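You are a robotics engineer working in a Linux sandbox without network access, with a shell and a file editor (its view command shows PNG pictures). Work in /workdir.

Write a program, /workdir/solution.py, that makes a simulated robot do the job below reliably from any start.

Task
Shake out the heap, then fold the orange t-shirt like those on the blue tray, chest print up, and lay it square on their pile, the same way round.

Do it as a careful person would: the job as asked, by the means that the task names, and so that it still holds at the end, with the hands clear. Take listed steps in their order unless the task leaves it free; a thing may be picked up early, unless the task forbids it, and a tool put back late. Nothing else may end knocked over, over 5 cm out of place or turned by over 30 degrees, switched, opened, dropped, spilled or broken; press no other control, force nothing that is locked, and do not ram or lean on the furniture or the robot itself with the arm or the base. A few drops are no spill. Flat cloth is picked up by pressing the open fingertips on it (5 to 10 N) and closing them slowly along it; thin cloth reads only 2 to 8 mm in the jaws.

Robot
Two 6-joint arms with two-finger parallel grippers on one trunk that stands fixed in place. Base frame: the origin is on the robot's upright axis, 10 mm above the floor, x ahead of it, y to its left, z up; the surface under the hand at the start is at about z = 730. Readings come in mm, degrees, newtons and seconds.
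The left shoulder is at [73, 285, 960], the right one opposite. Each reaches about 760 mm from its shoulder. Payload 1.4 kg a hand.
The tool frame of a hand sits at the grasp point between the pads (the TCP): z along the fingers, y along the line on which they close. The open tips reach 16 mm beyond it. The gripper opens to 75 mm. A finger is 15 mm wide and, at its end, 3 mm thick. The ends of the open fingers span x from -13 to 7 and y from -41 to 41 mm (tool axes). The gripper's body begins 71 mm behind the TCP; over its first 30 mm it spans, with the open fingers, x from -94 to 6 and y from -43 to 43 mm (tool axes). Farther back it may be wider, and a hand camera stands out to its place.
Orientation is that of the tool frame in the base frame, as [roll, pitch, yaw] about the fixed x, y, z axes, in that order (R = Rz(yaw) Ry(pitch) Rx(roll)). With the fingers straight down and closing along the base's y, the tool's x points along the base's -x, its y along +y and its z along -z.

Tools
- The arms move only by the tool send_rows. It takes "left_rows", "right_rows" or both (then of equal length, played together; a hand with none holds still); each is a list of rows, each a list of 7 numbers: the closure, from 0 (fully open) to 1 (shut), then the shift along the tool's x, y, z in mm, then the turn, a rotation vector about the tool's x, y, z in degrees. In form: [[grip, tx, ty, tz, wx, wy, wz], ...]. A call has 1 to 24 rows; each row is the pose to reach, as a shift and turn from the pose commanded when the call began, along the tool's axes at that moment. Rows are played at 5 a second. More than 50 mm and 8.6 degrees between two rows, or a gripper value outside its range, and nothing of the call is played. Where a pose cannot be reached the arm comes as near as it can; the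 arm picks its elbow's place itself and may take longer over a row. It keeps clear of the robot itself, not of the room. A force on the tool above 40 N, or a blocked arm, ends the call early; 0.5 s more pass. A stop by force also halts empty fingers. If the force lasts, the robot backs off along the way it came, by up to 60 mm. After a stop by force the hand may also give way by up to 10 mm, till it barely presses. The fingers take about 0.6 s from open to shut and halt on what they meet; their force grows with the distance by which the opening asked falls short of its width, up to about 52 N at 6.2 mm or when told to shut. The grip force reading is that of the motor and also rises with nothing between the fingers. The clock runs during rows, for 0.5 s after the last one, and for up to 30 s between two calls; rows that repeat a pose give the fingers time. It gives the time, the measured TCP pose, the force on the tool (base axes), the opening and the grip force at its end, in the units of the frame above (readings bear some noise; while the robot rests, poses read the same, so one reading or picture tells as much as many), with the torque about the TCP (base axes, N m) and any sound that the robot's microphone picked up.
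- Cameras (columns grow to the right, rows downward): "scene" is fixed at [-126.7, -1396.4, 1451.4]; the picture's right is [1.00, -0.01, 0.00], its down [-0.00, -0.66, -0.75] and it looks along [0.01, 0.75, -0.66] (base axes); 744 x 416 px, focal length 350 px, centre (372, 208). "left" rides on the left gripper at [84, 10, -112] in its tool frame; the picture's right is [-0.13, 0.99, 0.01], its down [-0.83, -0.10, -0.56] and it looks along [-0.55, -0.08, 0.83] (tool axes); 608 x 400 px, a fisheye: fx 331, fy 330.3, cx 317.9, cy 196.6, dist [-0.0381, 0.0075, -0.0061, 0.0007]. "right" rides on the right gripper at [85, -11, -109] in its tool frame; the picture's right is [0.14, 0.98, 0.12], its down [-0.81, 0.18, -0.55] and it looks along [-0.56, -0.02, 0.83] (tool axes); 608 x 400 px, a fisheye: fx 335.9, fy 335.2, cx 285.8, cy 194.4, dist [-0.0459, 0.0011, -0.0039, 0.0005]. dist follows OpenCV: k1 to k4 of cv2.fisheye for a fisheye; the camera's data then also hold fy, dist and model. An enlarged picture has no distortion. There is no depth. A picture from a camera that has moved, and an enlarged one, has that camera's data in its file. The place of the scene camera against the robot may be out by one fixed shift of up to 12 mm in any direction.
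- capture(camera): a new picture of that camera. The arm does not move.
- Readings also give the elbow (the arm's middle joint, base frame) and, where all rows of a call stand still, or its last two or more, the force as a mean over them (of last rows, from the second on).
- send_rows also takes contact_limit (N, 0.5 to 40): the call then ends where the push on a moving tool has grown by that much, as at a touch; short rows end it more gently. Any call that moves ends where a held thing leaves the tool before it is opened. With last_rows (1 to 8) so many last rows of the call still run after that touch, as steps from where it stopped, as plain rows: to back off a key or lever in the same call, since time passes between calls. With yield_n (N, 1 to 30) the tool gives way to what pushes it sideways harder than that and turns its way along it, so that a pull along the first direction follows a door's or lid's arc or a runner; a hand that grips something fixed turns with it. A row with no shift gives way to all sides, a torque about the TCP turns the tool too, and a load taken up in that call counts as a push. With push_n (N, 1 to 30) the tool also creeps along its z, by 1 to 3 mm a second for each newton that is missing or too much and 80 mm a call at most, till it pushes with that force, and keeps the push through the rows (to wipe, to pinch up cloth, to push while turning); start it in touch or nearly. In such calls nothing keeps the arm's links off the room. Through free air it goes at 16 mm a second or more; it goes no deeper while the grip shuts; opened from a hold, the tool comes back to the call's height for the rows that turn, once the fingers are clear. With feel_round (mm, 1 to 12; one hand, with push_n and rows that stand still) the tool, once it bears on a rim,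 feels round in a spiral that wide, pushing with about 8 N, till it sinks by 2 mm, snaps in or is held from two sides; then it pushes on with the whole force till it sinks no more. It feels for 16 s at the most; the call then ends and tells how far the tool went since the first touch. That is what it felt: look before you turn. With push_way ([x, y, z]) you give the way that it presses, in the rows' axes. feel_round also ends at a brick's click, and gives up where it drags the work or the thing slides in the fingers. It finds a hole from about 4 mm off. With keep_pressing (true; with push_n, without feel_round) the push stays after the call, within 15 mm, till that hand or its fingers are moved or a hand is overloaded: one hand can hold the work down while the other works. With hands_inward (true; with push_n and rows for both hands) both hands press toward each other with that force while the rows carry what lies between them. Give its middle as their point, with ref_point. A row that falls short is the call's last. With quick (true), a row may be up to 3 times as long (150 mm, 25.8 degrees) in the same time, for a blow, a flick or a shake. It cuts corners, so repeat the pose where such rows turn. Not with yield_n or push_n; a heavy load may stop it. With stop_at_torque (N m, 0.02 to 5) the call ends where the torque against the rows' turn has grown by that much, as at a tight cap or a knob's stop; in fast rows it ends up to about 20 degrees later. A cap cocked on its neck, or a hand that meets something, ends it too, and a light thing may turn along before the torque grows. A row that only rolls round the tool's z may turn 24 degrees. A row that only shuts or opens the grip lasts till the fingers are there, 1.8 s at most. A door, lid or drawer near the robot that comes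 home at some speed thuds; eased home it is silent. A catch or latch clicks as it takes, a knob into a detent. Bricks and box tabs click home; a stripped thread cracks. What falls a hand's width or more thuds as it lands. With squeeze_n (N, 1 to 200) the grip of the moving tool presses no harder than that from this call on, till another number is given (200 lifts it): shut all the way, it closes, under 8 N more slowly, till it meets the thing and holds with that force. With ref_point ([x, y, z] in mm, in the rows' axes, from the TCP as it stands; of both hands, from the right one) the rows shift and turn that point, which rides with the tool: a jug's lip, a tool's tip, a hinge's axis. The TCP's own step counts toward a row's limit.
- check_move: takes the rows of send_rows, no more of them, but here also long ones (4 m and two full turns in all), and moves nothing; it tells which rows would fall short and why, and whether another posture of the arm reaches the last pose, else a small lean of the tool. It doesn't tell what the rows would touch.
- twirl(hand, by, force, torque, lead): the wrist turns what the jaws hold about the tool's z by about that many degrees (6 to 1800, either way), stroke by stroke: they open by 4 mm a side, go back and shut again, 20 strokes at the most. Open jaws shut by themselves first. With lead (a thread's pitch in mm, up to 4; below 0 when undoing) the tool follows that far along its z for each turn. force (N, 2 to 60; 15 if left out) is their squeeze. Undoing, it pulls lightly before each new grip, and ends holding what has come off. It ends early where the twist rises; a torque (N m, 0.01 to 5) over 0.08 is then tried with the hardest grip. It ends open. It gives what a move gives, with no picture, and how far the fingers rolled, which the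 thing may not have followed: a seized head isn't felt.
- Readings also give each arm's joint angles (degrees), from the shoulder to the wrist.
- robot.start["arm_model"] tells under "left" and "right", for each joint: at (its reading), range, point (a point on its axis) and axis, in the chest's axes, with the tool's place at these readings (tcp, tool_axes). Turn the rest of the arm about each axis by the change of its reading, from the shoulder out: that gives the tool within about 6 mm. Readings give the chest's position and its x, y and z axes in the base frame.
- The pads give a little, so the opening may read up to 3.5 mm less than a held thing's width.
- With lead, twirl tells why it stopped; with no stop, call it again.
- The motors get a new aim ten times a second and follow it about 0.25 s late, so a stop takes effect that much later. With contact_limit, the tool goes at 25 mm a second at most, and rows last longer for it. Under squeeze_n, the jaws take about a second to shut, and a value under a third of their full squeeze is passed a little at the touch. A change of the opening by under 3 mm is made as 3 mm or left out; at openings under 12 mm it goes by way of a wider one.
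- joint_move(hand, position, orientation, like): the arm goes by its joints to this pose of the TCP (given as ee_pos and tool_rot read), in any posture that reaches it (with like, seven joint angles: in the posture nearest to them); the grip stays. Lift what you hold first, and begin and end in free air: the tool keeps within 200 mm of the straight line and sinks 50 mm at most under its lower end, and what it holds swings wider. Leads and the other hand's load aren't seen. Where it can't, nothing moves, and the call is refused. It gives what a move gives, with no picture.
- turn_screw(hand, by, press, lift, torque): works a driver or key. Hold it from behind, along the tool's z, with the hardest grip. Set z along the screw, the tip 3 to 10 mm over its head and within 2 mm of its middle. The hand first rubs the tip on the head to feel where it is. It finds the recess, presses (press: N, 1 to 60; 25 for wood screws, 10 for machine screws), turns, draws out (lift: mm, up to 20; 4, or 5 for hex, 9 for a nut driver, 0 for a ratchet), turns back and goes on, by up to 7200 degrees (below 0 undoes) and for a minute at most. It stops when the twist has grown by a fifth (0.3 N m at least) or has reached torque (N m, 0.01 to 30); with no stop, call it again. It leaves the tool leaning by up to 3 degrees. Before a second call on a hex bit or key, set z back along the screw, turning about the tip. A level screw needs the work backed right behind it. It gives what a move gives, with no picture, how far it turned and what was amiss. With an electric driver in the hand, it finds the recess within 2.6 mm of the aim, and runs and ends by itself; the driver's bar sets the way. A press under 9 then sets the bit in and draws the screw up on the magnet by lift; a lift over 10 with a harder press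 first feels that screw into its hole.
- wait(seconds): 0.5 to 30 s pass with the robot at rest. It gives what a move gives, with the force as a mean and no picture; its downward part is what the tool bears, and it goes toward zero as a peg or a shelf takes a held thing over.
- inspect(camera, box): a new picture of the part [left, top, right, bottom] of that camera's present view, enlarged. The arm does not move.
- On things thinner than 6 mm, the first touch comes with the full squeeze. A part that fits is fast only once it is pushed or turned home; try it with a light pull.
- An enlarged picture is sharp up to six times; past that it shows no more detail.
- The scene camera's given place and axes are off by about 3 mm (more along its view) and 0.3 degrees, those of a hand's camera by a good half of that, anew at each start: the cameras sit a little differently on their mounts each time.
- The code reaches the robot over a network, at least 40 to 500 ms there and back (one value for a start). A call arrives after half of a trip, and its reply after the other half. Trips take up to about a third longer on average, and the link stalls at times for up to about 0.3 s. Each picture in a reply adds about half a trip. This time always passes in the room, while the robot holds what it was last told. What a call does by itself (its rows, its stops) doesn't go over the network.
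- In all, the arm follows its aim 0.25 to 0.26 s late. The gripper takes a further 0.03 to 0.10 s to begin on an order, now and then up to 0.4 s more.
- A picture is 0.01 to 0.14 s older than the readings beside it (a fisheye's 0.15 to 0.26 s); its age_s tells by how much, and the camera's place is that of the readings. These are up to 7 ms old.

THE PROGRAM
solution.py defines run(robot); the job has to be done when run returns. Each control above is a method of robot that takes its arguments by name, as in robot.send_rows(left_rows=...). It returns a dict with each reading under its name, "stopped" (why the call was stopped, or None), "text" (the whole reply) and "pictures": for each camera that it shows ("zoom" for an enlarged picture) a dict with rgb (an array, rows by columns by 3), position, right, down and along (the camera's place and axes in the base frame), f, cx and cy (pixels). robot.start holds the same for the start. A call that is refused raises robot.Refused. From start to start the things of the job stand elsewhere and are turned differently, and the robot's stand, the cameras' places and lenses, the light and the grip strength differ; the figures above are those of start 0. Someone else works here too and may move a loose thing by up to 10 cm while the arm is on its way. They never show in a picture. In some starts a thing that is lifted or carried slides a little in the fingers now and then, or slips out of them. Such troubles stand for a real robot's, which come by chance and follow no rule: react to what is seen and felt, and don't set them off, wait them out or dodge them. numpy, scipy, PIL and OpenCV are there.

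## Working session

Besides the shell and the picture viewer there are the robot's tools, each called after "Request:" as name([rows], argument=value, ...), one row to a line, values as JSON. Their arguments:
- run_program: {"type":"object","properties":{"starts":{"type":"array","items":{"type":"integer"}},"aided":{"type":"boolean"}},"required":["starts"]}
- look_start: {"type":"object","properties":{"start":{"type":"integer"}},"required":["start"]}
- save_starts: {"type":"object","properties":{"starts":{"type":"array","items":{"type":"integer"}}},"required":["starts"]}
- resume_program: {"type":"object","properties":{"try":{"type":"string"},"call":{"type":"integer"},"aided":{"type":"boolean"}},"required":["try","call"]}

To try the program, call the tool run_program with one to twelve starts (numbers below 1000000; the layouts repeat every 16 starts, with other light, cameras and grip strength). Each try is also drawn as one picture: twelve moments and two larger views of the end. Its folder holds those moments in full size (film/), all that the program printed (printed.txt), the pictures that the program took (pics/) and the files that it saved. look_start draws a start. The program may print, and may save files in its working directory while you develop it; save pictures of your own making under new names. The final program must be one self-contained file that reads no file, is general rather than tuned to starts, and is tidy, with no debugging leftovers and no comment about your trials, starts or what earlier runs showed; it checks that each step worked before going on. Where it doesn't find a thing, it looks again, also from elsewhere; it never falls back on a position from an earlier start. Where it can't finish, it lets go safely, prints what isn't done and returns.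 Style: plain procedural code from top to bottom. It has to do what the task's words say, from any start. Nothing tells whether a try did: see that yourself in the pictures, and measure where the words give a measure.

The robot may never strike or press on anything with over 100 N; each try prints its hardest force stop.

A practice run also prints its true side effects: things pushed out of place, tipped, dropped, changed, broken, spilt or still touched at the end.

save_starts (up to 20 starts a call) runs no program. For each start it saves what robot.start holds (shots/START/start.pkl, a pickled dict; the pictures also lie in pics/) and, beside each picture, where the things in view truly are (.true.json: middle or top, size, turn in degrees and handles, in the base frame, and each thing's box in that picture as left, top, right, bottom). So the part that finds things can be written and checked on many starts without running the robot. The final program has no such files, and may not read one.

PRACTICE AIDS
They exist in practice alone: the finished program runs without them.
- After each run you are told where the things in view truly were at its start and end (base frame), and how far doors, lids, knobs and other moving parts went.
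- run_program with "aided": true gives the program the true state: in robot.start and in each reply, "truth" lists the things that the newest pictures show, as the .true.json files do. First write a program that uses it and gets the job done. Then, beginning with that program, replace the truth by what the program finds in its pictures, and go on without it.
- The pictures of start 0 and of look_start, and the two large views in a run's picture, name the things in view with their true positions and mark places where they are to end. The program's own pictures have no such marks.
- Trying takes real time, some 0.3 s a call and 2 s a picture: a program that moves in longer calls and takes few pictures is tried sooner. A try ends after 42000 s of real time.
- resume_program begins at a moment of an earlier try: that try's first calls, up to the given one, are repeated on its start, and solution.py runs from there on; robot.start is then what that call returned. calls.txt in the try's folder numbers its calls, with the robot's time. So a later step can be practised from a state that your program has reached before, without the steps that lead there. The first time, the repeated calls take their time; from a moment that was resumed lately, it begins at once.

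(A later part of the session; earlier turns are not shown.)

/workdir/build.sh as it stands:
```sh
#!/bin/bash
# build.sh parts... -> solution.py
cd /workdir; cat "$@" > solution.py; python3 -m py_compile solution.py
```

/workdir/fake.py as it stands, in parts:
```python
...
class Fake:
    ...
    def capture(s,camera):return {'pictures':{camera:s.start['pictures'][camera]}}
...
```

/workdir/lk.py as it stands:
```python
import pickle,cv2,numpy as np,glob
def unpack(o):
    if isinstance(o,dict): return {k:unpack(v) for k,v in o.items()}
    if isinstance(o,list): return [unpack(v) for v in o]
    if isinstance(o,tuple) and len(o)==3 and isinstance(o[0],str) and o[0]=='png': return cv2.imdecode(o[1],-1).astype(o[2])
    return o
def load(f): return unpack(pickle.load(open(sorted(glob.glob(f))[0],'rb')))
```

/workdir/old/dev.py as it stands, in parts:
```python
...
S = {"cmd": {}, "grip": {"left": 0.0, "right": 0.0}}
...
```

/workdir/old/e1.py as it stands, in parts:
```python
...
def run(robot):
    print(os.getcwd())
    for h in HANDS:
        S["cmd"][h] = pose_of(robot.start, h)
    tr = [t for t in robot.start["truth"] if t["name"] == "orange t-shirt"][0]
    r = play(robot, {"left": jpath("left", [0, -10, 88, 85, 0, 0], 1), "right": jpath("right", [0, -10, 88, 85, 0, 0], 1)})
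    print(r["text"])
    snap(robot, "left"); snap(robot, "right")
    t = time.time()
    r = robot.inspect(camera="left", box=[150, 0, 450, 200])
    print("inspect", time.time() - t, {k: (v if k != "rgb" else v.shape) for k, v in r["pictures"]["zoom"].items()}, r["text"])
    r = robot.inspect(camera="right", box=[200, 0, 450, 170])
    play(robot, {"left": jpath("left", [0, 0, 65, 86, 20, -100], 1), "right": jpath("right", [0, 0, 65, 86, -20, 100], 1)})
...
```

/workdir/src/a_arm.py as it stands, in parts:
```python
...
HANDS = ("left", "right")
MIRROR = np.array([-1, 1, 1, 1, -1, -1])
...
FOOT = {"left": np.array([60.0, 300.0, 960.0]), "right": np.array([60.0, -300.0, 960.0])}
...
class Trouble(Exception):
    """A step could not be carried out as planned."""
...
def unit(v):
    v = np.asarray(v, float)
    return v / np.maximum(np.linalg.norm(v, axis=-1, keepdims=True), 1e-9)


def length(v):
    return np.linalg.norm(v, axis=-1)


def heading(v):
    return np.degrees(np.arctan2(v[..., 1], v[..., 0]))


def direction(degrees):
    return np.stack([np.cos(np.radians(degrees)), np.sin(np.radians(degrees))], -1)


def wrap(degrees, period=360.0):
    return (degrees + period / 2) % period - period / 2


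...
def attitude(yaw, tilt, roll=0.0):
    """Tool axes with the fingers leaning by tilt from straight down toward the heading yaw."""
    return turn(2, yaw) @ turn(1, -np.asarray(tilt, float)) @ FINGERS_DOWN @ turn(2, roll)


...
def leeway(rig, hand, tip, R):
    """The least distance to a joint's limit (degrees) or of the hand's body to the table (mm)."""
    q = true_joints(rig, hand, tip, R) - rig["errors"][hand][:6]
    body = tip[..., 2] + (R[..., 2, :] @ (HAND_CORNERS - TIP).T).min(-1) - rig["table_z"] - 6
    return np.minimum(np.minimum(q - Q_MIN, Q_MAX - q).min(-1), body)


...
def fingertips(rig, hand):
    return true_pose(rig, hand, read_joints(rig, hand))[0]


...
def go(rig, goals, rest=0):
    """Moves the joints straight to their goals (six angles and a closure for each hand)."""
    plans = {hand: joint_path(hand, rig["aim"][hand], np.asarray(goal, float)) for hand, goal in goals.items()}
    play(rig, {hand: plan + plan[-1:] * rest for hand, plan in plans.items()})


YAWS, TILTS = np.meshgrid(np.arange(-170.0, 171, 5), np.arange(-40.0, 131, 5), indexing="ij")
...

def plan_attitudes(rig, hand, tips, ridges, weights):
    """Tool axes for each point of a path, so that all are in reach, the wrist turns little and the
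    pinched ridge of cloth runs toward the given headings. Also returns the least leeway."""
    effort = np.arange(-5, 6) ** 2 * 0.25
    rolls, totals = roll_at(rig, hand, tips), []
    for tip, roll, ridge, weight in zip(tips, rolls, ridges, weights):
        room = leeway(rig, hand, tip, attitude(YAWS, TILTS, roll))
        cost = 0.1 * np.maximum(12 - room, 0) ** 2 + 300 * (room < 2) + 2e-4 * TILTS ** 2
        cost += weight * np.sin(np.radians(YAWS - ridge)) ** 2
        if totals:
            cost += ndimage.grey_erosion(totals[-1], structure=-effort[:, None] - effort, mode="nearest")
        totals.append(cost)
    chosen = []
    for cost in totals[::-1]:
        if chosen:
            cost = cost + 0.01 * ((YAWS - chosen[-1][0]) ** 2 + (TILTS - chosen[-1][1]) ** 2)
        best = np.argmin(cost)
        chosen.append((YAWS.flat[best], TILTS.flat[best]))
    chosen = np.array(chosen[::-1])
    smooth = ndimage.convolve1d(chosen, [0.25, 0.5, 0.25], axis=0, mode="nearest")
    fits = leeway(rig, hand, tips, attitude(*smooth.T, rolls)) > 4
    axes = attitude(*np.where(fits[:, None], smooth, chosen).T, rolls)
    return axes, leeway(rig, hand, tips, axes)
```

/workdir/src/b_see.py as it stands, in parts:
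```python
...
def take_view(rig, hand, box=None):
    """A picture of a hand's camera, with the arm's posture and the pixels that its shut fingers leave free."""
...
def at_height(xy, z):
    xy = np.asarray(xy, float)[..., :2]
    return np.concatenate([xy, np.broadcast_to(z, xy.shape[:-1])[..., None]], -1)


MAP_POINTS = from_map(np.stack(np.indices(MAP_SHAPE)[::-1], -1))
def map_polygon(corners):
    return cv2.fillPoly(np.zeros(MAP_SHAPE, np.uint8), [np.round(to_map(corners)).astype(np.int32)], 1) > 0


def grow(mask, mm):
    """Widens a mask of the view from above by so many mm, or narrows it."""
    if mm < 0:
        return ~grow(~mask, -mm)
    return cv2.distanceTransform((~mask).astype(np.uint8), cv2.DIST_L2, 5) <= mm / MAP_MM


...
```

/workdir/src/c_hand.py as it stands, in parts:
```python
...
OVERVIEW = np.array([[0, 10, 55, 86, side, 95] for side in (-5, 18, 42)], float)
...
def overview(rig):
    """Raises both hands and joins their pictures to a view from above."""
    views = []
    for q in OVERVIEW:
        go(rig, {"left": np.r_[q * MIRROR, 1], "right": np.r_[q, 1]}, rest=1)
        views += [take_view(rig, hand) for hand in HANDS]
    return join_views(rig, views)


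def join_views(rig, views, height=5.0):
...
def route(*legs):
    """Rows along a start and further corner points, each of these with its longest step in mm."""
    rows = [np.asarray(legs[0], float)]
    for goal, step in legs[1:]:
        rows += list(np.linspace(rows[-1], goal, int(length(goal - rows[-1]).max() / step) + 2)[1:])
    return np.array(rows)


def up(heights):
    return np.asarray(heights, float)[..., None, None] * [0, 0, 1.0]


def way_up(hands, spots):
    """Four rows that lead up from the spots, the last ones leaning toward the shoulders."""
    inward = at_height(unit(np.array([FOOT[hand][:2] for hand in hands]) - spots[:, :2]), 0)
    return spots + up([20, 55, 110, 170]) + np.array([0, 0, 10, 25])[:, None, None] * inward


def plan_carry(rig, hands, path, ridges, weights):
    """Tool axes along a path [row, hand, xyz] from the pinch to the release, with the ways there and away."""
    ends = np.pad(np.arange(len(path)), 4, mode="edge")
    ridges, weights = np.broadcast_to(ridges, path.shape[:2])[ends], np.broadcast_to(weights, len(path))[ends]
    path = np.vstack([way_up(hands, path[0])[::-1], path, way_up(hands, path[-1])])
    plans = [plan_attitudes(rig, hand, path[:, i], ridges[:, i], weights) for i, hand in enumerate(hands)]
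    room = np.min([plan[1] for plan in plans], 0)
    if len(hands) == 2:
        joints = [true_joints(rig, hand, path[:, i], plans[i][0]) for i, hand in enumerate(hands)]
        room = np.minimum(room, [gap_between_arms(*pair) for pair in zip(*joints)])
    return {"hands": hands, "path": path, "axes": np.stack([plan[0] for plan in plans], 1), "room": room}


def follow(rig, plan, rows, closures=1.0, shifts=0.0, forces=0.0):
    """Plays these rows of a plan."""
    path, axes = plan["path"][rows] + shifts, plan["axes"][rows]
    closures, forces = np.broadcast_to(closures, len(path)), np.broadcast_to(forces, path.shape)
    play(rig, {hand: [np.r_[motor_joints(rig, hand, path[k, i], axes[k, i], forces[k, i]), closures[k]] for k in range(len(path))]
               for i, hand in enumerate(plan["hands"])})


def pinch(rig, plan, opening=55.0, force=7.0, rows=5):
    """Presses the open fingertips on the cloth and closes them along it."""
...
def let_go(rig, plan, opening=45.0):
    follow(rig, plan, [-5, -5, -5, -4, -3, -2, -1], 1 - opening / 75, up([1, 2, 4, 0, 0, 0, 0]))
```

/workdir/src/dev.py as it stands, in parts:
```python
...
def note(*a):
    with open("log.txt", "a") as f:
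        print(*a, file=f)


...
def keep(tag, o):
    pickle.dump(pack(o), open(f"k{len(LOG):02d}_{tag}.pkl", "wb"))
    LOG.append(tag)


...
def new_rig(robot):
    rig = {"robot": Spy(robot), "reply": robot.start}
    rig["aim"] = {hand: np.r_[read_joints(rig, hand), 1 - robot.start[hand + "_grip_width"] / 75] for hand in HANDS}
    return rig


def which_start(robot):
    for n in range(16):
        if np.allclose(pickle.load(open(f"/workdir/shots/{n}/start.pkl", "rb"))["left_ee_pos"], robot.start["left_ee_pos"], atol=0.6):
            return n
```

View /workdir/v/scenes0.jpg

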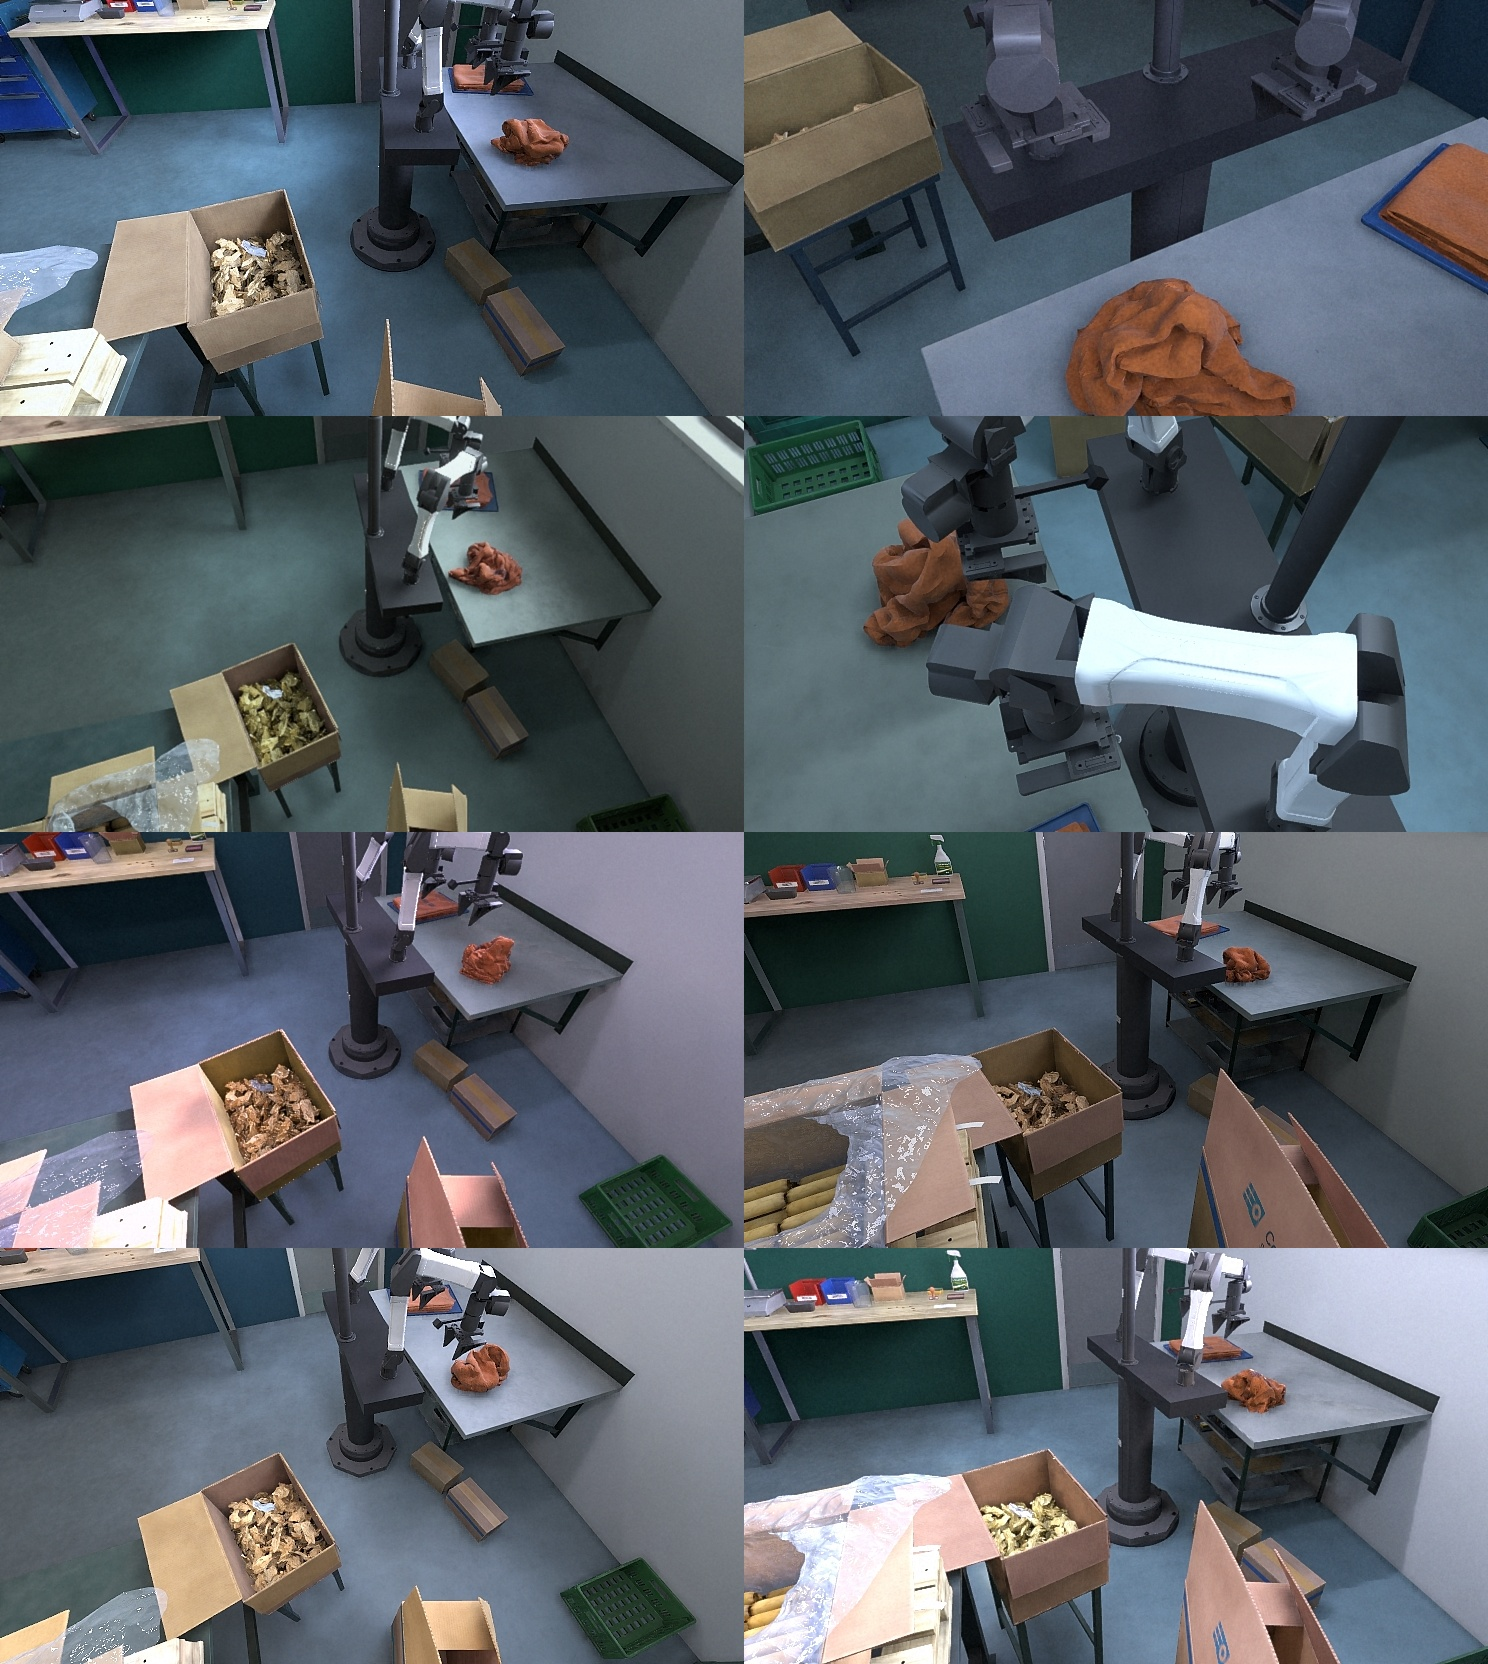

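```bash
cd /workdir && python3 - <<'E'
s=open('src/a_arm.py').read()
s=s.replace("def plan_attitudes(rig, hand, tips, ridges, weights):","def plan_attitudes(rig, hand, tips, ridges, weights, start=None):")
s=s.replace('''mode="nearest")
        totals.append(cost)''','''mode="nearest")
        elif start is not None:
            cost += 300 * (3 - (attitude(YAWS, TILTS, roll) * start).sum((-1, -2)))
        totals.append(cost)''')
open('src/a_arm.py','w').write(s)
s=open('src/c_hand.py').read()
s=s.replace("def plan_carry(rig, hands, path, ridges, weights):","def plan_carry(rig, hands, path, ridges, weights, held=(None, None)):")
s=s.replace("path = np.vstack([way_up(hands, path[0])[::-1], path,","path = np.vstack([way_up(hands, path[0])[::-1] if held[0] is None else path[[0] * 4], path,")
s=s.replace("ridges[:, i], weights) for","ridges[:, i], weights, held[i]) for")
open('src/c_hand.py','w').write(s)
E
cat >> src/dev.py <<'E'


def look(rig, tag, zoom=True):
    views, zooms = [], []
    for q in OVERVIEW:
        go(rig, {"left": np.r_[q * MIRROR, 1], "right": np.r_[q, 1]}, rest=1)
        views += [take_view(rig, hand) for hand in HANDS]
        if zoom:
            zooms += [take_view(rig, hand, [150, 0, 450, 300]) for hand in HANDS]
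    sight = join_views(rig, views)
    keep(tag, dict(sight, zooms=zooms, truth=dict(rig["robot"].truth)))
    note("LOOK", tag, rig["robot"].truth.get("orange t-shirt"))
    return sight


def snap(rig, tag, cams=("scene",), name="orange t-shirt"):
    pics = [rig["robot"].capture(camera=c)["pictures"][c] for c in cams]
    keep("snap_" + tag, dict(pics=pics, truth=dict(rig["robot"].truth), tips=[fingertips(rig, h) for h in HANDS]))
    note("SNAP", tag, [fingertips(rig, h) for h in HANDS], rig["robot"].truth.get(name))


def repl(rig, n):
    done = set()
    while os.path.exists("/workdir/ctl/keep"):
        for f in sorted(os.listdir("/workdir/ctl")):
            if f.endswith(".py") and f not in done:
                done.add(f)
                try:
                    exec(open("/workdir/ctl/" + f).read(), globals())
                    step(rig, n)
                except Exception:
                    note(traceback.format_exc())
                note("DONE", f)
        time.sleep(1)
E
cat > src/e3.py <<'E'


def tip_spot(mask, way, inset=30):
    pts = MAP_POINTS[mask]
    tip = pts[np.argmax(pts @ way)]
    out = unit(tip - pts[length(pts - tip) < 80].mean(0))
    return tip - inset * out, heading(out)


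def lobe_spot(mask, hand="right"):
    pts = MAP_POINTS[mask]
    share = ndimage.gaussian_filter(mask * 1.0, 20)[mask]
    share = share + (length(pts - FOOT[hand][:2]) > 600) + (pts[:, 0] < 270)
    tip = pts[np.argmin(share)]
    out = unit(tip - pts[length(pts - tip) < 80].mean(0))
    return tip - 25 * out, heading(out)


def strip(rig, spot, ridge, last, tag, **how):
    z = rig["table_z"] + 3
    P = lambda x, y, h: np.array([[x, y, z + h]], float)
    top = 1570 - z
    a, b = np.array([330, -470.]), np.array([500, 90.])
    u = unit(b - a)
    path = route(P(*spot, 0), (P(*spot, 60), 70), (P(*(0.6 * spot + 0.4 * a), 400), 130), (P(*a, 660), 110), (P(*a, top), 45))
    k = len(path)
    if last:
        rest = route(path[-1], (P(*(a + 130 * u), top - 130), 65), (P(*(a + 330 * u), top - 330), 100), (P(*(b - 220 * u), 250), 130), (P(*b, 25), 110))
    else:
        rest = route(path[-1], (P(*(a + 130 * u), top - 130), 65), (P(*(a + 250 * u), top - 280), 100), (P(*b, top - 640), 130))
    path = np.vstack([path, rest[1:]])
    plan = plan_carry(rig, ["right"], path, ridge, np.r_[3, np.zeros(len(path) - 1)])
    note("STRIP", tag, spot, ridge, how, plan["room"])
    pinch(rig, plan, **how)
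    follow(rig, plan, slice(5, k + 4))
    snap(rig, tag, ("scene", "right"))
    follow(rig, plan, [k + 3] * 4 + list(range(k + 4, len(path) + 4)), shifts=np.r_[-70, 0, -70, 0, np.zeros(len(path) - k)][:, None, None] * [1, 0, 0.3])
    let_go(rig, plan)


def pair(rig, x, h, d, y=-215):
    return np.array([[x, y + d / 2, rig["table_z"] + 3 + h], [x, y - d / 2, rig["table_z"] + 3 + h]], float)


def swing_to(a, b, count):
    """two-hand rows keeping the distance"""
    t = np.linspace(0, 1, count + 1)[1:, None]
    mid = a.mean(0) + t * (b.mean(0) - a.mean(0))
    va, vb = a[0] - a[1], b[0] - b[1]
    v = at_height(direction(heading(va) + t[:, 0] * wrap(heading(vb) - heading(va))), 0) * (length(va) + t * (length(vb) - length(va)))
    return np.stack([mid + v / 2, mid - v / 2], 1)


def two_hands(rig, spots, ridges, lay, tag, limit=960, **how):
    spots = at_height(spots, rig["table_z"] + 3)
    d = length(spots[0] - spots[1])
    half = swing_to(spots + up(60), pair(rig, 340, 620, d), 2)[0]
    half[:, 2] = rig["table_z"] + 480
    path = np.vstack([[spots], [spots + up(60)], swing_to(spots + up(60), half, 4), swing_to(half, pair(rig, 340, 620, d), 2)])
    plan = plan_carry(rig, HANDS, path, np.vstack([ridges] + [[0, 0]] * 7), np.r_[3, np.zeros(6), 1])
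    note("TWO", tag, spots, ridges, lay, how, plan["room"])
    if plan["room"][:-4].min() < -15:
        raise Trouble("no room")
    pinch(rig, plan, **how)
    follow(rig, plan, slice(5, -4))
    want = d
    for _ in range(6):
        got = length(fingertips(rig, "left") - fingertips(rig, "right"))
        note("  spread", want, got)
        if want - got > 30 or want >= limit:
            break
        new = min(want + 100, limit)
        follow(rig, plan, [-5, -5], shifts=np.array([pair(rig, 340, 620, w) - path[-1] for w in ((want + new) / 2, new)]))
        want = new
    d = got - 10
    snap(rig, tag + "_taut", ("scene", "left", "right"))
    shake = [(340, 620), (440, 540), (330, 630), (440, 540), (330, 630)]
    if lay == "out":
        way = shake + [(290, 660), (290, 660), (290, 620), (290, 560), (350, 490), (420, 420), (490, 350), (550, 270), (590, 160), (620, 70), (630, 25)]
    else:
        way = shake + [(270, 680), (230, 690), (230, 690), (230, 670), (317, 560), (450, 518), (588, 495), (549, 620), (610, 505), (620, 369), (560, 260), (470, 160), (380, 80), (300, 25)]
    path = np.array([pair(rig, x, h, min(d, np.interp(h, [100, 400], [720, 900]))) for x, h in way])
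    plan = plan_carry(rig, HANDS, path, 0, 1, plan["axes"][-5])
    note(plan["room"])
    follow(rig, plan, slice(4, -4))
    snap(rig, tag + "_laid")
    let_go(rig, plan)


def heap_lane(rig, n):
    how = {0: dict(opening=55), 1: dict(opening=40), 2: dict(opening=70), 6: dict(opening=55, rows=3)}[n]
    sight = look(rig, "heap")
    strip(rig, *lobe_spot(sight["shirt"]), False, "s1", **how)
    sight = look(rig, "s1")
    u = unit([170, 560.])
    strip(rig, *tip_spot(sight["shirt"] & grow(map_polygon(rig["table"]), -5), -u), True, "s2", **how)
    sight = look(rig, "s2")
    m = sight["shirt"] & grow(map_polygon(rig["table"]), -5)
    (a, ra), (b, rb) = tip_spot(m, u), tip_spot(m, -u)
    two_hands(rig, np.array([a, b]), [ra, rb], "out", "d3", **how)
    sight = look(rig, "d3")
    m = sight["shirt"] & grow(map_polygon(rig["table"]), -5)
    (a, ra), (b, rb), (c, rc) = tip_spot(m, [0, 1]), tip_spot(m, [0, -1]), tip_spot(m, [-1, 0])
    if length(c - b) > 280 and length(c - FOOT["left"][:2]) < 630:
        two_hands(rig, np.array([c, b]), [rc, rb], "fling" if n in (0, 1) else "out", "a4", **how)
    else:
        two_hands(rig, np.array([a, c]), [ra, rc], "fling" if n in (0, 1) else "out", "a4", **how)
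    sight = look(rig, "a4")
    m = sight["shirt"] & grow(map_polygon(rig["table"]), -5)
    pts = MAP_POINTS[m]
    own = np.array(rig["robot"].truth["orange t-shirt"]["own_corners"])[:, :2]
    cand = []
    for p in own:
        p = pts[np.argmin(length(pts - p))]
        out = unit(p - pts[length(pts - p) < 80].mean(0))
        cand.append((p - 30 * out, heading(out), ndimage.gaussian_filter(m * 1.0, 15)[m][np.argmin(length(pts - p))]))
    best = None
    for i in range(4):
        for j in range(4):
            a, b = cand[i][0], cand[j][0]
            if i != j and length(a - FOOT["left"][:2]) < 640 and length(b - FOOT["right"][:2]) < 640 and length(a - b) > 230 and a[1] > b[1] - 30:
                score = (3 if {i, j} == {0, 1} else 2.6 if {i, j} == {2, 3} else 1) - 4 * (cand[i][2] + cand[j][2])
                if best is None or score > best[0]:
                    best = (score, i, j)
    note("best", best)
    _, i, j = best
    two_hands(rig, np.array([cand[i][0], cand[j][0]]), [cand[i][1], cand[j][1]], "fling", "a5", **how)
    look(rig, "a5")


def pile_lane(rig, n):
    name = "folded orange t-shirt"
    how = dict(opening=55, force=5) if n == 4 else dict(opening=70, force=8)
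    def frame():
        t = rig["robot"].truth[name]
        note("PILE", t, rig["robot"].truth.get(name + "2"), rig["robot"].truth.get("shirt tray"))
        c = np.array(t["corners"])
        c = c[np.argsort(c[:, 0])]
        near, far = c[:2][np.argsort(-c[:2, 1])], c[2:][np.argsort(-c[2:, 1])]
        return near, far, at_height(unit(far.mean(0) - near.mean(0)), 0)
    look(rig, "pile")
    near, far, u = frame()
    z = near[:, 2].mean() - 5
    near[:, 2] = far[:, 2] = z
    v = np.array([-u[1], u[0], 0])
    spots = near + 35 * u + np.outer([-25, 25], v)
    sm = max(s for s in range(0, 320, 5) if length((spots[1] + s * u - FOOT["right"])[:2]) < 745)
    way = [(0, 0), (0, 50), (30, 150), (60, 260), (30, 360), (sm - 280, 380), (sm - 280, 380), (sm - 280, 380), (sm - 140, 380), (sm, 360), (sm, 300), (sm - 30, 170), (sm / 2 - 10, 80), (0, 10)]
    plan = plan_carry(rig, HANDS, np.array([spots + s * u + [0, 0, h] for s, h in way]), heading(v), 3)
    note("P1", sm, plan["room"])
    pinch(rig, plan, **how)
    snap(rig, "p1_pinched", ("left", "right"), name)
    follow(rig, plan, slice(5, 11))
    snap(rig, "p1_up", ("scene", "left", "right"), name)
    follow(rig, plan, slice(11, -4))
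    snap(rig, "p1_down", ("scene", "left", "right"), name)
    let_go(rig, plan)
    look(rig, "p1")
    near2, far2, u2 = frame()
    spot = near2.mean(0) + 35 * u2
    spot[2] = z
    goal = near.mean(0) + 35 * u
    path = route(spot[None], (spot[None] + [0, 0, 50], 60), ((goal + 300 * u + [0, 0, 380])[None], 100))
    k = len(path)
    path = np.vstack([path, route(path[-1], ((goal + 300 * u + [0, 0, 310])[None], 80), (goal[None] + [0, 0, 10], 80))[1:]])
    plan = plan_carry(rig, ["left"], path, heading(v), 3)
    note("P2", plan["room"])
    pinch(rig, plan, **how)
    follow(rig, plan, slice(5, k + 4))
    snap(rig, "p2_up", ("scene", "left"), name)
    follow(rig, plan, slice(k + 4, -4))
    let_go(rig, plan)
    look(rig, "p2")
    near2, far2, u2 = frame()
    spot = far2[1] - 30 * u2 + 30 * v
    spot[2] = z
    path = route(spot[None], (spot[None] + [0, 0, 50], 60), (np.array([[420, 200, 1430.]]), 110))
    k = len(path)
    path = np.vstack([path, route(path[-1], (np.array([[300, 0, 1400.]]), 80), (np.array([[700, 0, 900.]]), 100))[1:]])
    plan = plan_carry(rig, ["left"], path, 0, 0)
    note("P3", plan["room"])
    pinch(rig, plan, **how)
    follow(rig, plan, slice(5, k + 4))
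    snap(rig, "p3_up", ("scene", "left"), name)
    follow(rig, plan, slice(k + 4, -4))
    let_go(rig, plan)
    look(rig, "p3")
    frame()


def run(robot):
    rig = new_rig(robot)
    n = which_start(robot)
    note("start", n)
    survey(rig)
    keep("rig", rig)
    try:
        (pile_lane if n in (4, 7) else heap_lane)(rig, n)
    except Exception:
        note(traceback.format_exc())
    repl(rig, n)
E
mkdir -p ctl; ./build.sh src/a_arm.py src/b_see.py src/c_hand.py src/dev.py src/e3.py; cat > tf.py <<'E'
import fake,solution as S,pickle,sys,os,numpy as np
from lk import *
def survey(rig):
    r=load('/workdir/runs/005_start1/k00*');r.pop('reply');r.pop('aim');rig.update(r);rig['robot'].truth.update(load('/workdir/runs/005_start1/k01*')['truth'])
    rig['robot'].truth['orange t-shirt']['own_corners']=[[300,0,0],[300,-450,0],[600,100,0],[600,-550,0]]
S.survey=survey
def look(rig,tag):
    P={'heap':[[400,-200],[550,-250],[420,-400]],'s1':[[330,-470],[450,100],[550,80]],'s2':[[330,-470],[450,100],[550,80]],'d3':[[630,140],[630,-570],[290,-100]]}.get(tag,[[300,0],[300,-450],[600,-550],[600,100]])
    return {'shirt':S.map_polygon(np.array(P,float))}
S.look=look
for n in sys.argv[1:]: S.run(fake.Fake(int(n)))
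E
cd /tmp/f && rm -f * && OMP_NUM_THREADS=1 python3 /workdir/tf.py 0 4; grep -v -E '^SNAP' log.txt | cut -c1-200 | sed 's/F\[[^]]*\]//g'
```

```text
start 0
STRIP s1 [ 427.5 -376.2] -107.55507882336246 {'opening': 55} [19.1 19.6 21.4 25.1 18.4 32.7 38.7 27.6 15.  13.  18.6 18.6 18.  15.  19.9 16.5 19.4 14.8  9.6 14.4 16.2 18.5 23.1 28.4 28.3 27.7 26.6 24.
[2.3 +2.3 w0/0] send_rows n8 Q  l: [ 313.3  328.1 1204. ]  g3/0.0 r: [ 404.7 -367.7  921.4]  g54.99999999999999/0.2
[5.6 +3.3 w0/0] send_rows n13 Q  r: [ 420.2 -365.1  739.7]  g3/0.2
[8.9 +3.3 w0/0] send_rows n13 Q  r: [ 308.7 -458.8 1572.7]  g3/0.2
[12.6 +3.7 w0/0] send_rows n15 Q  r: [486.7  95.4 949. ]  g3/0.2
[14.7 +2.1 w0/0] send_rows n7 Q  r: [ 467.9   73.7 1120.7]  g45.0/0.2
STRIP s2 [ 338.7 -441.3] -106.84267503679074 {'opening': 55} [32.4 35.8 36.3 35.  18.4 33.7 38.7 26.1 12.5 10.2 15.4 12.3 13.4 16.4 19.9 16.5 19.4 14.8  9.2 17.9 18.8 12.9 30.8 34.7 37.2 40.  17.5 26.
[17.2 +2.5 w0/0] send_rows n9 Q  l: [ 313.3  328.1 1204. ]  g3/0.0 r: [ 317.8 -428.4  921.9]  g54.99999999999999/0.2
[20.5 +3.3 w0/0] send_rows n13 Q  r: [ 333.7 -430.5  742.5]  g3/0.2
[23.8 +3.3 w0/0] send_rows n13 Q  r: [ 308.7 -458.8 1572.7]  g3/0.2
[27.9 +4.1 w0/0] send_rows n17 Q  r: [490.3  97.9 780.5]  g3/0.2
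[30.0 +2.1 w0/0] send_rows n7 Q  r: [471.1  79.4 950.2]  g45.0/0.2
TWO d3 [[ 518.7   65.9  735.2]
 [ 338.7 -441.3  735.2]] [np.float64(32.548883364053296), np.float64(-106.84267503679074)] out {'opening': 55} [32.4 35.8 36.3 34.3 18.4 30.  36.5 37.  28.1 18.6 18.   4.9 17.9 17.7 15.3  5.8]
[32.5 +2.5 w0/0] send_rows n9 Q  l: [489.3  68.8 928.3]  g54.99999999999999/0.0 r: [ 317.8 -428.4  921.9]  g54.99999999999999/0.2
[35.8 +3.3 w0/0] send_rows n13 Q  l: [492.2  62.8 735.6]  g3/0.0 r: [ 332.2 -430.3  742.6]  g3/0.2
[37.9 +2.1 w0/0] send_rows n7 Q  l: [ 312.5   55.5 1372. ]  g3/0.0 r: [ 328.1 -474.1 1369.1]  g3/0.2
  spread 538.1491108949818 538.2911592415313
[39.0 +1.1 w0/0] send_rows n2   l: [ 312.7  105.5 1373.3]  g3/0.0 r: [ 327.6 -524.3 1370.8]  g3/0.2
  spread 638.1491108949818 638.3115889811224
[40.1 +1.1 w0/0] send_rows n2   l: [ 312.9  155.7 1375. ]  g3/0.0 r: [ 327.1 -574.3 1372.1]  g3/0.2
  spread 738.1491108949818 738.3887454431856
[41.2 +1.1 w0/0] send_rows n2 Q  l: [ 313.2  206.1 1377.6]  g3/0.0 r: [ 335.  -631.6 1323.3]  g3/0.2
  spread 838.1491108949818 845.4866958197321
[42.3 +1.1 w0/0] send_rows n2   l: [ 313.5  256.8 1381. ]  g3/0.0 r: [ 310.6 -655.9 1265.9]  g3/0.2
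  spread 938.1491108949818 921.6243279372067
[43.4 +1.1 w0/0] send_rows n2   l: [ 313.6  267.9 1381.7]  g3/0.0 r: [ 304.  -658.1 1252. ]  g3/0.2
  spread 960 935.5026068532127
[20.2 21.6 21.5 20.4 18.3 49.2 18.9 53.3 22.9  7.7  5.5 13.6 14.7 22.8 25.8 30.5 35.2 44.4 39.4 34.  32.9 29.6 27.6 22.4]
[47.5 +4.1 w0/1] send_rows n17 Q  l: [627.9 144.8 787.5]  g3/0.0 r: [ 623.5 -583.2  784.4]  g3/0.2
[49.6 +2.1 w0/1] send_rows n7 Q  l: [602.6 152.  957.1]  g45.0/0.0 r: [ 600.1 -571.4  954.1]  g45.0/0.2
TWO a4 [[ 319.6 -104.9  735.2]
 [ 620.7 -541.5  735.2]] [np.float64(170.5364353242147), np.float64(-72.03899442558266)] fling {'opening': 55} [12.8 18.1 19.3 24.2 18.4 40.1 45.2 41.1 32.6 16.9 21.5 17.  24.  23.6 10.9 10.5]
[51.5 +1.9 w0/1] send_rows n6 Q  l: [291.  -96.  928.9]  g54.99999999999999/0.0 r: [ 594.5 -533.6  927.8]  g54.99999999999999/0.2
[54.8 +3.3 w0/1] send_rows n13 Q  l: [ 290.8 -104.2  738.2]  g3/0.0 r: [ 596.3 -533.6  726.6]  g3/0.2
[56.9 +2.1 w0/1] send_rows n7 Q  l: [ 312.6   53.2 1374. ]  g3/0.0 r: [ 321.3 -479.5 1372.2]  g3/0.2
  spread 530.3334495054129 530.4129217133384
[58.0 +1.1 w0/1] send_rows n2   l: [ 312.7  103.1 1375.1]  g3/0.0 r: [ 320.9 -529.4 1371.8]  g3/0.2
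  spread 630.3334495054129 630.482555119716
[59.1 +1.1 w0/1] send_rows n2 Q  l: [ 313.   153.3 1376.8]  g3/0.0 r: [ 321.5 -581.4 1315. ]  g3/0.2
  spread 730.3334495054129 731.7657564744295
[60.2 +1.1 w0/1] send_rows n2   l: [ 313.3  203.7 1379.4]  g3/0.0 r: [ 304.7 -592.5 1265.1]  g3/0.2
  spread 830.3334495054129 794.7021102822855
[22.  22.  22.  22.  22.  52.8 12.8 55.3 34.5 17.3 16.5 16.5 12.7 28.8 44.2 51.1  6.4 26.3 49.2 54.4 40.2 24.4 10.7 13.4 17.1 23.5 32.8]
[64.9 +4.7 w0/1] send_rows n20 Q  l: [293.2 136.9 783.3]  g3/0.0 r: [ 285.5 -586.5  779. ]  g3/0.2
[67.0 +2.1 w0/1] send_rows n7 Q  l: [272.3 151.3 954.7]  g45.0/0.0 r: [ 272.8 -567.1  949.9]  g45.0/0.2
best (np.float64(0.9035572010875761), 2, 3)
TWO a5 [[ 582.4   75.7  735.2]
 [ 582.4 -525.7  735.2]] [np.float64(54.1228161266043), np.float64(-54.122816126604306)] fling {'opening': 55} [15.8 21.7 23.  28.6 15.2 43.7 44.6 41.6 33.4 19.8 19.1 16.2 14.3 14.2 12.7  7.8]
[68.7 +1.7 w0/1] send_rows n5 Q  l: [551.2  76.  925.8]  g54.99999999999999/0.0 r: [ 556.5 -519.9  927.5]  g54.99999999999999/0.2
[72.0 +3.3 w0/1] send_rows n13 Q  l: [558.   68.7 731.1]  g3/0.0 r: [ 557.6 -518.7  729.8]  g3/0.2
[74.1 +2.1 w0/1] send_rows n7 Q  l: [ 312.4   85.9 1370.7]  g3/0.0 r: [ 321.1 -514.7 1372.1]  g3/0.2
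  spread 601.3834952372529 601.4485423586759
[75.2 +1.1 w0/1] send_rows n2 Q  l: [ 312.5  136.  1372.1]  g3/0.0 r: [ 328.3 -578.1 1336.8]  g3/0.2
  spread 701.3834952372529 714.2214922338213
[76.3 +1.1 w0/1] send_rows n2   l: [ 312.6  186.3 1374.2]  g3/0.0 r: [ 309.1 -589.7 1277.6]  g3/0.2
  spread 801.3834952372529 776.9315063079897
[77.4 +1.1 w0/1] send_rows n2   l: [ 312.9  236.8 1377.4]  g3/0.0 r: [ 300.8 -613.6 1248.1]  g3/0.2
  spread 901.3834952372529 852.8625928275721
[12.  15.5 16.9 16.9 16.9 51.8 26.2 56.4 34.7  9.3 10.2 10.  16.6 30.7 46.2 51.3 11.3 24.6 45.9 58.9 40.2 24.4 10.7 13.4 17.1 23.5 32.8]
[82.3 +4.9 w0/1] send_rows n21 Q  l: [293.2 136.9 783.3]  g3/0.0 r: [ 285.7 -585.5  779.5]  g3/0.2
[84.4 +2.1 w0/1] send_rows n7 Q  l: [272.3 151.3 954.7]  g45.0/0.0 r: [ 272.9 -566.3  950.3]  g45.0/0.2
start 4
PILE {'name': 'folded orange t-shirt', 'centre': [512.0, 351.0, 766.0], 'corners': [[373.0, 170.0, 766.0], [696.0, 281.0, 770.0], [603.0, 525.0, 773.0], [322.0, 441.0, 773.0]], 'top_z': 776.0} {'name'
P1 165 [17.4 23.9 26.5 32.4 21.8 37.8 34.2 10.5 13.9  8.5 11.5  8.9 23.6  9.7 11.3 22.4 40.9 15.7 37.  35.2 29.8 23.4]
[2.7 +2.7 w0/0] send_rows n10 Q  l: [340.4 421.  953.1]  g54.99999999999999/0.0 r: [388.3 179.8 957.8]  g54.99999999999999/0.0
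[6.0 +3.3 w0/0] send_rows n13 Q  l: [357.9 426.5 776.3]  g3/0.0 r: [396.  187.2 763.2]  g3/0.0
[8.1 +2.1 w0/0] send_rows n7 Q  l: [ 244.8  386.9 1166.9]  g3/0.0 r: [ 286.5  153.5 1164.2]  g3/0.0
[10.2 +2.1 w0/0] send_rows n7 Q  l: [363.7 429.5 792.2]  g3/0.0 r: [400.8 198.2 798. ]  g3/0.0
[12.3 +2.1 w0/0] send_rows n7 Q  l: [340.3 421.  963.1]  g45.0/0.0 r: [387.5 179.5 968.2]  g45.0/0.0
PILE {'name': 'folded orange t-shirt', 'centre': [512.0, 351.0, 766.0], 'corners': [[373.0, 170.0, 766.0], [696.0, 281.0, 770.0], [603.0, 525.0, 773.0], [322.0, 441.0, 773.0]], 'top_z': 776.0} {'name'
P2 [25.2 26.6 27.3 26.3 23.3 20.8 25.  27.7 22.6 17.2 14.8 16.8 21.8 27.8 32.9 29.4 26.  27.3 30.  30.8 30.3 23.7]
[15.8 +3.5 w0/0] send_rows n14 Q  l: [355.  330.7 952.9]  g54.99999999999999/0.0 r: [ 313.3 -328.1 1204. ]  g3/0.0
[19.1 +3.3 w0/0] send_rows n13 Q  l: [373.4 337.3 773.7]  g3/0.0
[21.0 +1.9 w0/0] send_rows n6 Q  l: [ 642.3  425.6 1164.6]  g3/0.0
[23.1 +2.1 w0/0] send_rows n7 Q  l: [380.5 332.3 792.2]  g3/0.0
[25.2 +2.1 w0/0] send_rows n7 Q  l: [356.1 328.6 963.8]  g45.0/0.0
PILE {'name': 'folded orange t-shirt', 'centre': [512.0, 351.0, 766.0], 'corners': [[373.0, 170.0, 766.0], [696.0, 281.0, 770.0], [603.0, 525.0, 773.0], [322.0, 441.0, 773.0]], 'top_z': 776.0} {'name'
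P3 [23.5 30.3 33.7 40.  47.7 52.6 56.9 54.7 52.9 50.9 48.7 39.8 19.5 26.3 24.3  7.3 37.3 50.3 58.1 59.  55.  47.7 32.1 28.7 24.4 23.3 13.4]
[26.7 +1.5 w0/0] send_rows n4 Q  l: [630.4 309.4 961.5]  g54.99999999999999/0.0 r: [ 313.3 -328.1 1204. ]  g3/0.0
[30.0 +3.3 w0/0] send_rows n13 Q  l: [639.5 311.7 769.3]  g3/0.0
[32.3 +2.3 w0/0] send_rows n8 Q  l: [ 391.1  213.5 1451. ]  g3/0.0
[35.0 +2.7 w0/0] send_rows n10 Q  l: [687.3   5.7 934.2]  g3/0.0
[37.1 +2.1 w0/0] send_rows n7 Q  l: [ 661.    18.5 1103.7]  g45.0/0.0
PILE {'name': 'folded orange t-shirt', 'centre': [512.0, 351.0, 766.0], 'corners': [[373.0, 170.0, 766.0], [696.0, 281.0, 770.0], [603.0, 525.0, 773.0], [322.0, 441.0, 773.0]], 'top_z': 776.0} {'name'
```

```bash
cd /workdir && python3 - <<'E'
s=open('src/a_arm.py').read()
s=s.replace('''    """The least distance to a joint's limit (degrees) or of the hand's body to the table (mm)."""''','''    """The least distance to a joint's limit (degrees) or of the hand's body to the table (mm), and the joint angles."""''')
s=s.replace("Q_MAX - q).min(-1), body)\n","Q_MAX - q).min(-1), body), q\n")
s=s.replace("room = leeway(rig, hand, tip, attitude(YAWS, TILTS, roll))","room, q = leeway(rig, hand, tip, attitude(YAWS, TILTS, roll))")
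s=s.replace("cost += weight * np.sin(np.radians(YAWS - ridge)) ** 2","cost += weight * np.sin(np.radians(YAWS - ridge)) ** 2 + 0.002 * np.maximum(70 - q[..., 2], 0) ** 2")
s=s.replace("attitude(*smooth.T, rolls)) > 4","attitude(*smooth.T, rolls))[0] > 6").replace("return axes, leeway(rig, hand, tips, axes)","return axes, leeway(rig, hand, tips, axes)[0]")
open('src/a_arm.py','w').write(s)
s=open('src/c_hand.py').read()
s=s.replace("held=(None, None)):","held=(None, None), release=True):")
s=s.replace("path, way_up(hands, path[-1])])","path,\n                      way_up(hands, path[-1]) if release else path[[-1] * 4]])")
open('src/c_hand.py','w').write(s)
s=open('src/e3.py').read()
s=s.replace("np.r_[3, np.zeros(6), 1])","np.r_[3, np.zeros(6), 1], release=False)")
s=s.replace("""        follow(rig, plan, [-5, -5], shifts=np.array([pair(rig, 340, 620, w) - path[-1] for w in ((want + new) / 2, new)]))
""","""        plan = plan_carry(rig, HANDS, np.array([pair(rig, 340, 620, w) for w in ((want + new) / 2, new)]), 0, 1, plan["axes"][-5], False)
        follow(rig, plan, [4, 5])
""")
open('src/e3.py','w').write(s)
E
./build.sh src/a_arm.py src/b_see.py src/c_hand.py src/dev.py src/e3.py; cd /tmp/f && rm -f * && OMP_NUM_THREADS=1 python3 /workdir/tf.py 0 4; grep -v -E '^SNAP|send_rows|PILE' log.txt | cut -c1-300 | sed 's/F\[[^]]*\]//g'; grep send_rows log.txt | awk '{printf "%s ",$5}'
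```

```text
start 0
STRIP s1 [ 427.5 -376.2] -107.55507882336246 {'opening': 55} [19.1 19.6 19.9 20.5 18.4 25.7 32.6 19.9 10.6 18.6 15.3 17.9 19.7 28.3 42.3 25.4 44.5 30.3 18.9 12.8 12.7 14.2 18.4 22.7 25.3 29.2 33.6 37.  37.9]
STRIP s2 [ 338.7 -441.3] -106.84267503679074 {'opening': 55} [32.4 35.8 36.3 35.  18.4 33.7 38.7 26.5 15.3 18.6 12.6 11.8 14.  18.9 26.7 14.4 26.8 17.8 13.7 10.4 10.7 15.5 25.  33.6 38.2 43.5 14.3 37.5 48.8 47.7 44.4]
TWO d3 [[ 518.7   65.9  735.2]
 [ 338.7 -441.3  735.2]] [np.float64(32.548883364053296), np.float64(-106.84267503679074)] out {'opening': 55} [36.1 37.9 33.9 29.5 18.4 23.  29.3 42.4 39.5 31.5 35.7 24.9 24.3 24.3 24.3 24.3]
  spread 538.1491108949818 538.8184591544577
  spread 638.1491108949818 638.6778720921534
  spread 738.1491108949818 738.5097457243614
  spread 838.1491108949818 838.5612194041541
  spread 938.1491108949818 938.3223211789531
  spread 960 960.0613283390376
[30.7 30.7 30.7 30.7 30.7 45.  29.1 45.  29.1 22.7 22.3 20.1 17.4 28.6 41.9 53.  56.3 62.4 57.9 17.5 37.5 51.6 51.3 49.1]
TWO a4 [[ 319.6 -104.9  735.2]
 [ 620.7 -541.5  735.2]] [np.float64(170.5364353242147), np.float64(-72.03899442558266)] fling {'opening': 55} [45.2 46.9 46.7 28.7 12.  49.7 47.9 44.3 39.8 33.8 30.4 31.4 30.8 30.8 30.8 30.8]
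  spread 530.3334495054129 530.9049930874739
  spread 630.3334495054129 630.6874010853658
  spread 730.3334495054129 730.5492540976862
  spread 830.3334495054129 830.6635601632635
  spread 930.3334495054129 930.2998909994109
  spread 960 959.8091043485496
[30.7 30.7 30.7 30.7 30.7 45.  29.1 45.  29.4 21.2  2.1  2.1 -1.6 26.9 39.9 49.6 18.9 29.7 51.1 55.4 35.2 21.6 10.7 14.4 18.1 24.3 33.6]
best (np.float64(0.9035572010875761), 2, 3)
TWO a5 [[ 582.4   75.7  735.2]
 [ 582.4 -525.7  735.2]] [np.float64(54.1228161266043), np.float64(-54.122816126604306)] fling {'opening': 55} [38.5 43.9 44.8 38.4 15.2 52.6 50.3 48.5 46.3 43.1 34.4 21.2 20.5 20.5 20.5 20.5]
  spread 601.3834952372529 601.7677379831017
  spread 701.3834952372529 701.836452488763
  spread 801.3834952372529 801.9191019697711
  spread 901.3834952372529 901.7690401822674
  spread 960 960.2897971001522
[36.5 36.5 36.5 36.5 36.5 51.8 35.4 51.8 35.6 26.4  2.1  2.1 -1.6 26.9 39.9 51.3 18.9 29.7 51.1 55.4 35.2 21.6 10.7 14.4 18.1 24.3 33.6]
start 4
P1 165 [25.7 36.  36.3 37.8 18.6 37.8 44.4 31.  21.4  8.5 11.5  8.9 25.2 19.4 19.5 38.6 43.   9.3 33.8 33.1 32.6 23. ]
P2 [29.4 33.2 33.9 33.  30.4 28.5 32.7 28.7 24.7 21.   8.6 22.9 25.1 29.8 34.  37.2 33.1 33.4 35.2 37.  36.5 27.2]
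P3 [50.3 54.  55.6 54.8 31.6 60.  58.2 56.7 55.7 54.8 54.1 53.2 29.9 44.1 45.6 33.8 48.2 59.3 66.5 69.5 69.7 64.6 51.2 49.5 47.5 47.6 44. ]
n8 n13 n13 n15 n7 n9 n13 n13 n17 n7 n9 n13 n7 n2 n2 n2 n2 n2 n16 n7 n6 n13 n7 n2 n2 n2 n2 n2 n20 n7 n5 n13 n7 n2 n2 n2 n2 n20 n7 n10 n13 n7 n7 n7 n14 n13 n6 n7 n7 n4 n13 n8 n10 n7 
```

```bash
cd /workdir && sed -i 's/(270, 680), (230, 690), (230, 690), (230, 670), (317, 560), (450, 518), (588, 495)/(285, 680), (255, 690), (255, 690), (255, 670), (340, 560), (470, 518), (605, 495)/' src/e3.py && ./build.sh src/a_arm.py src/b_see.py src/c_hand.py src/dev.py src/e3.py
```

```text
(no output)
```

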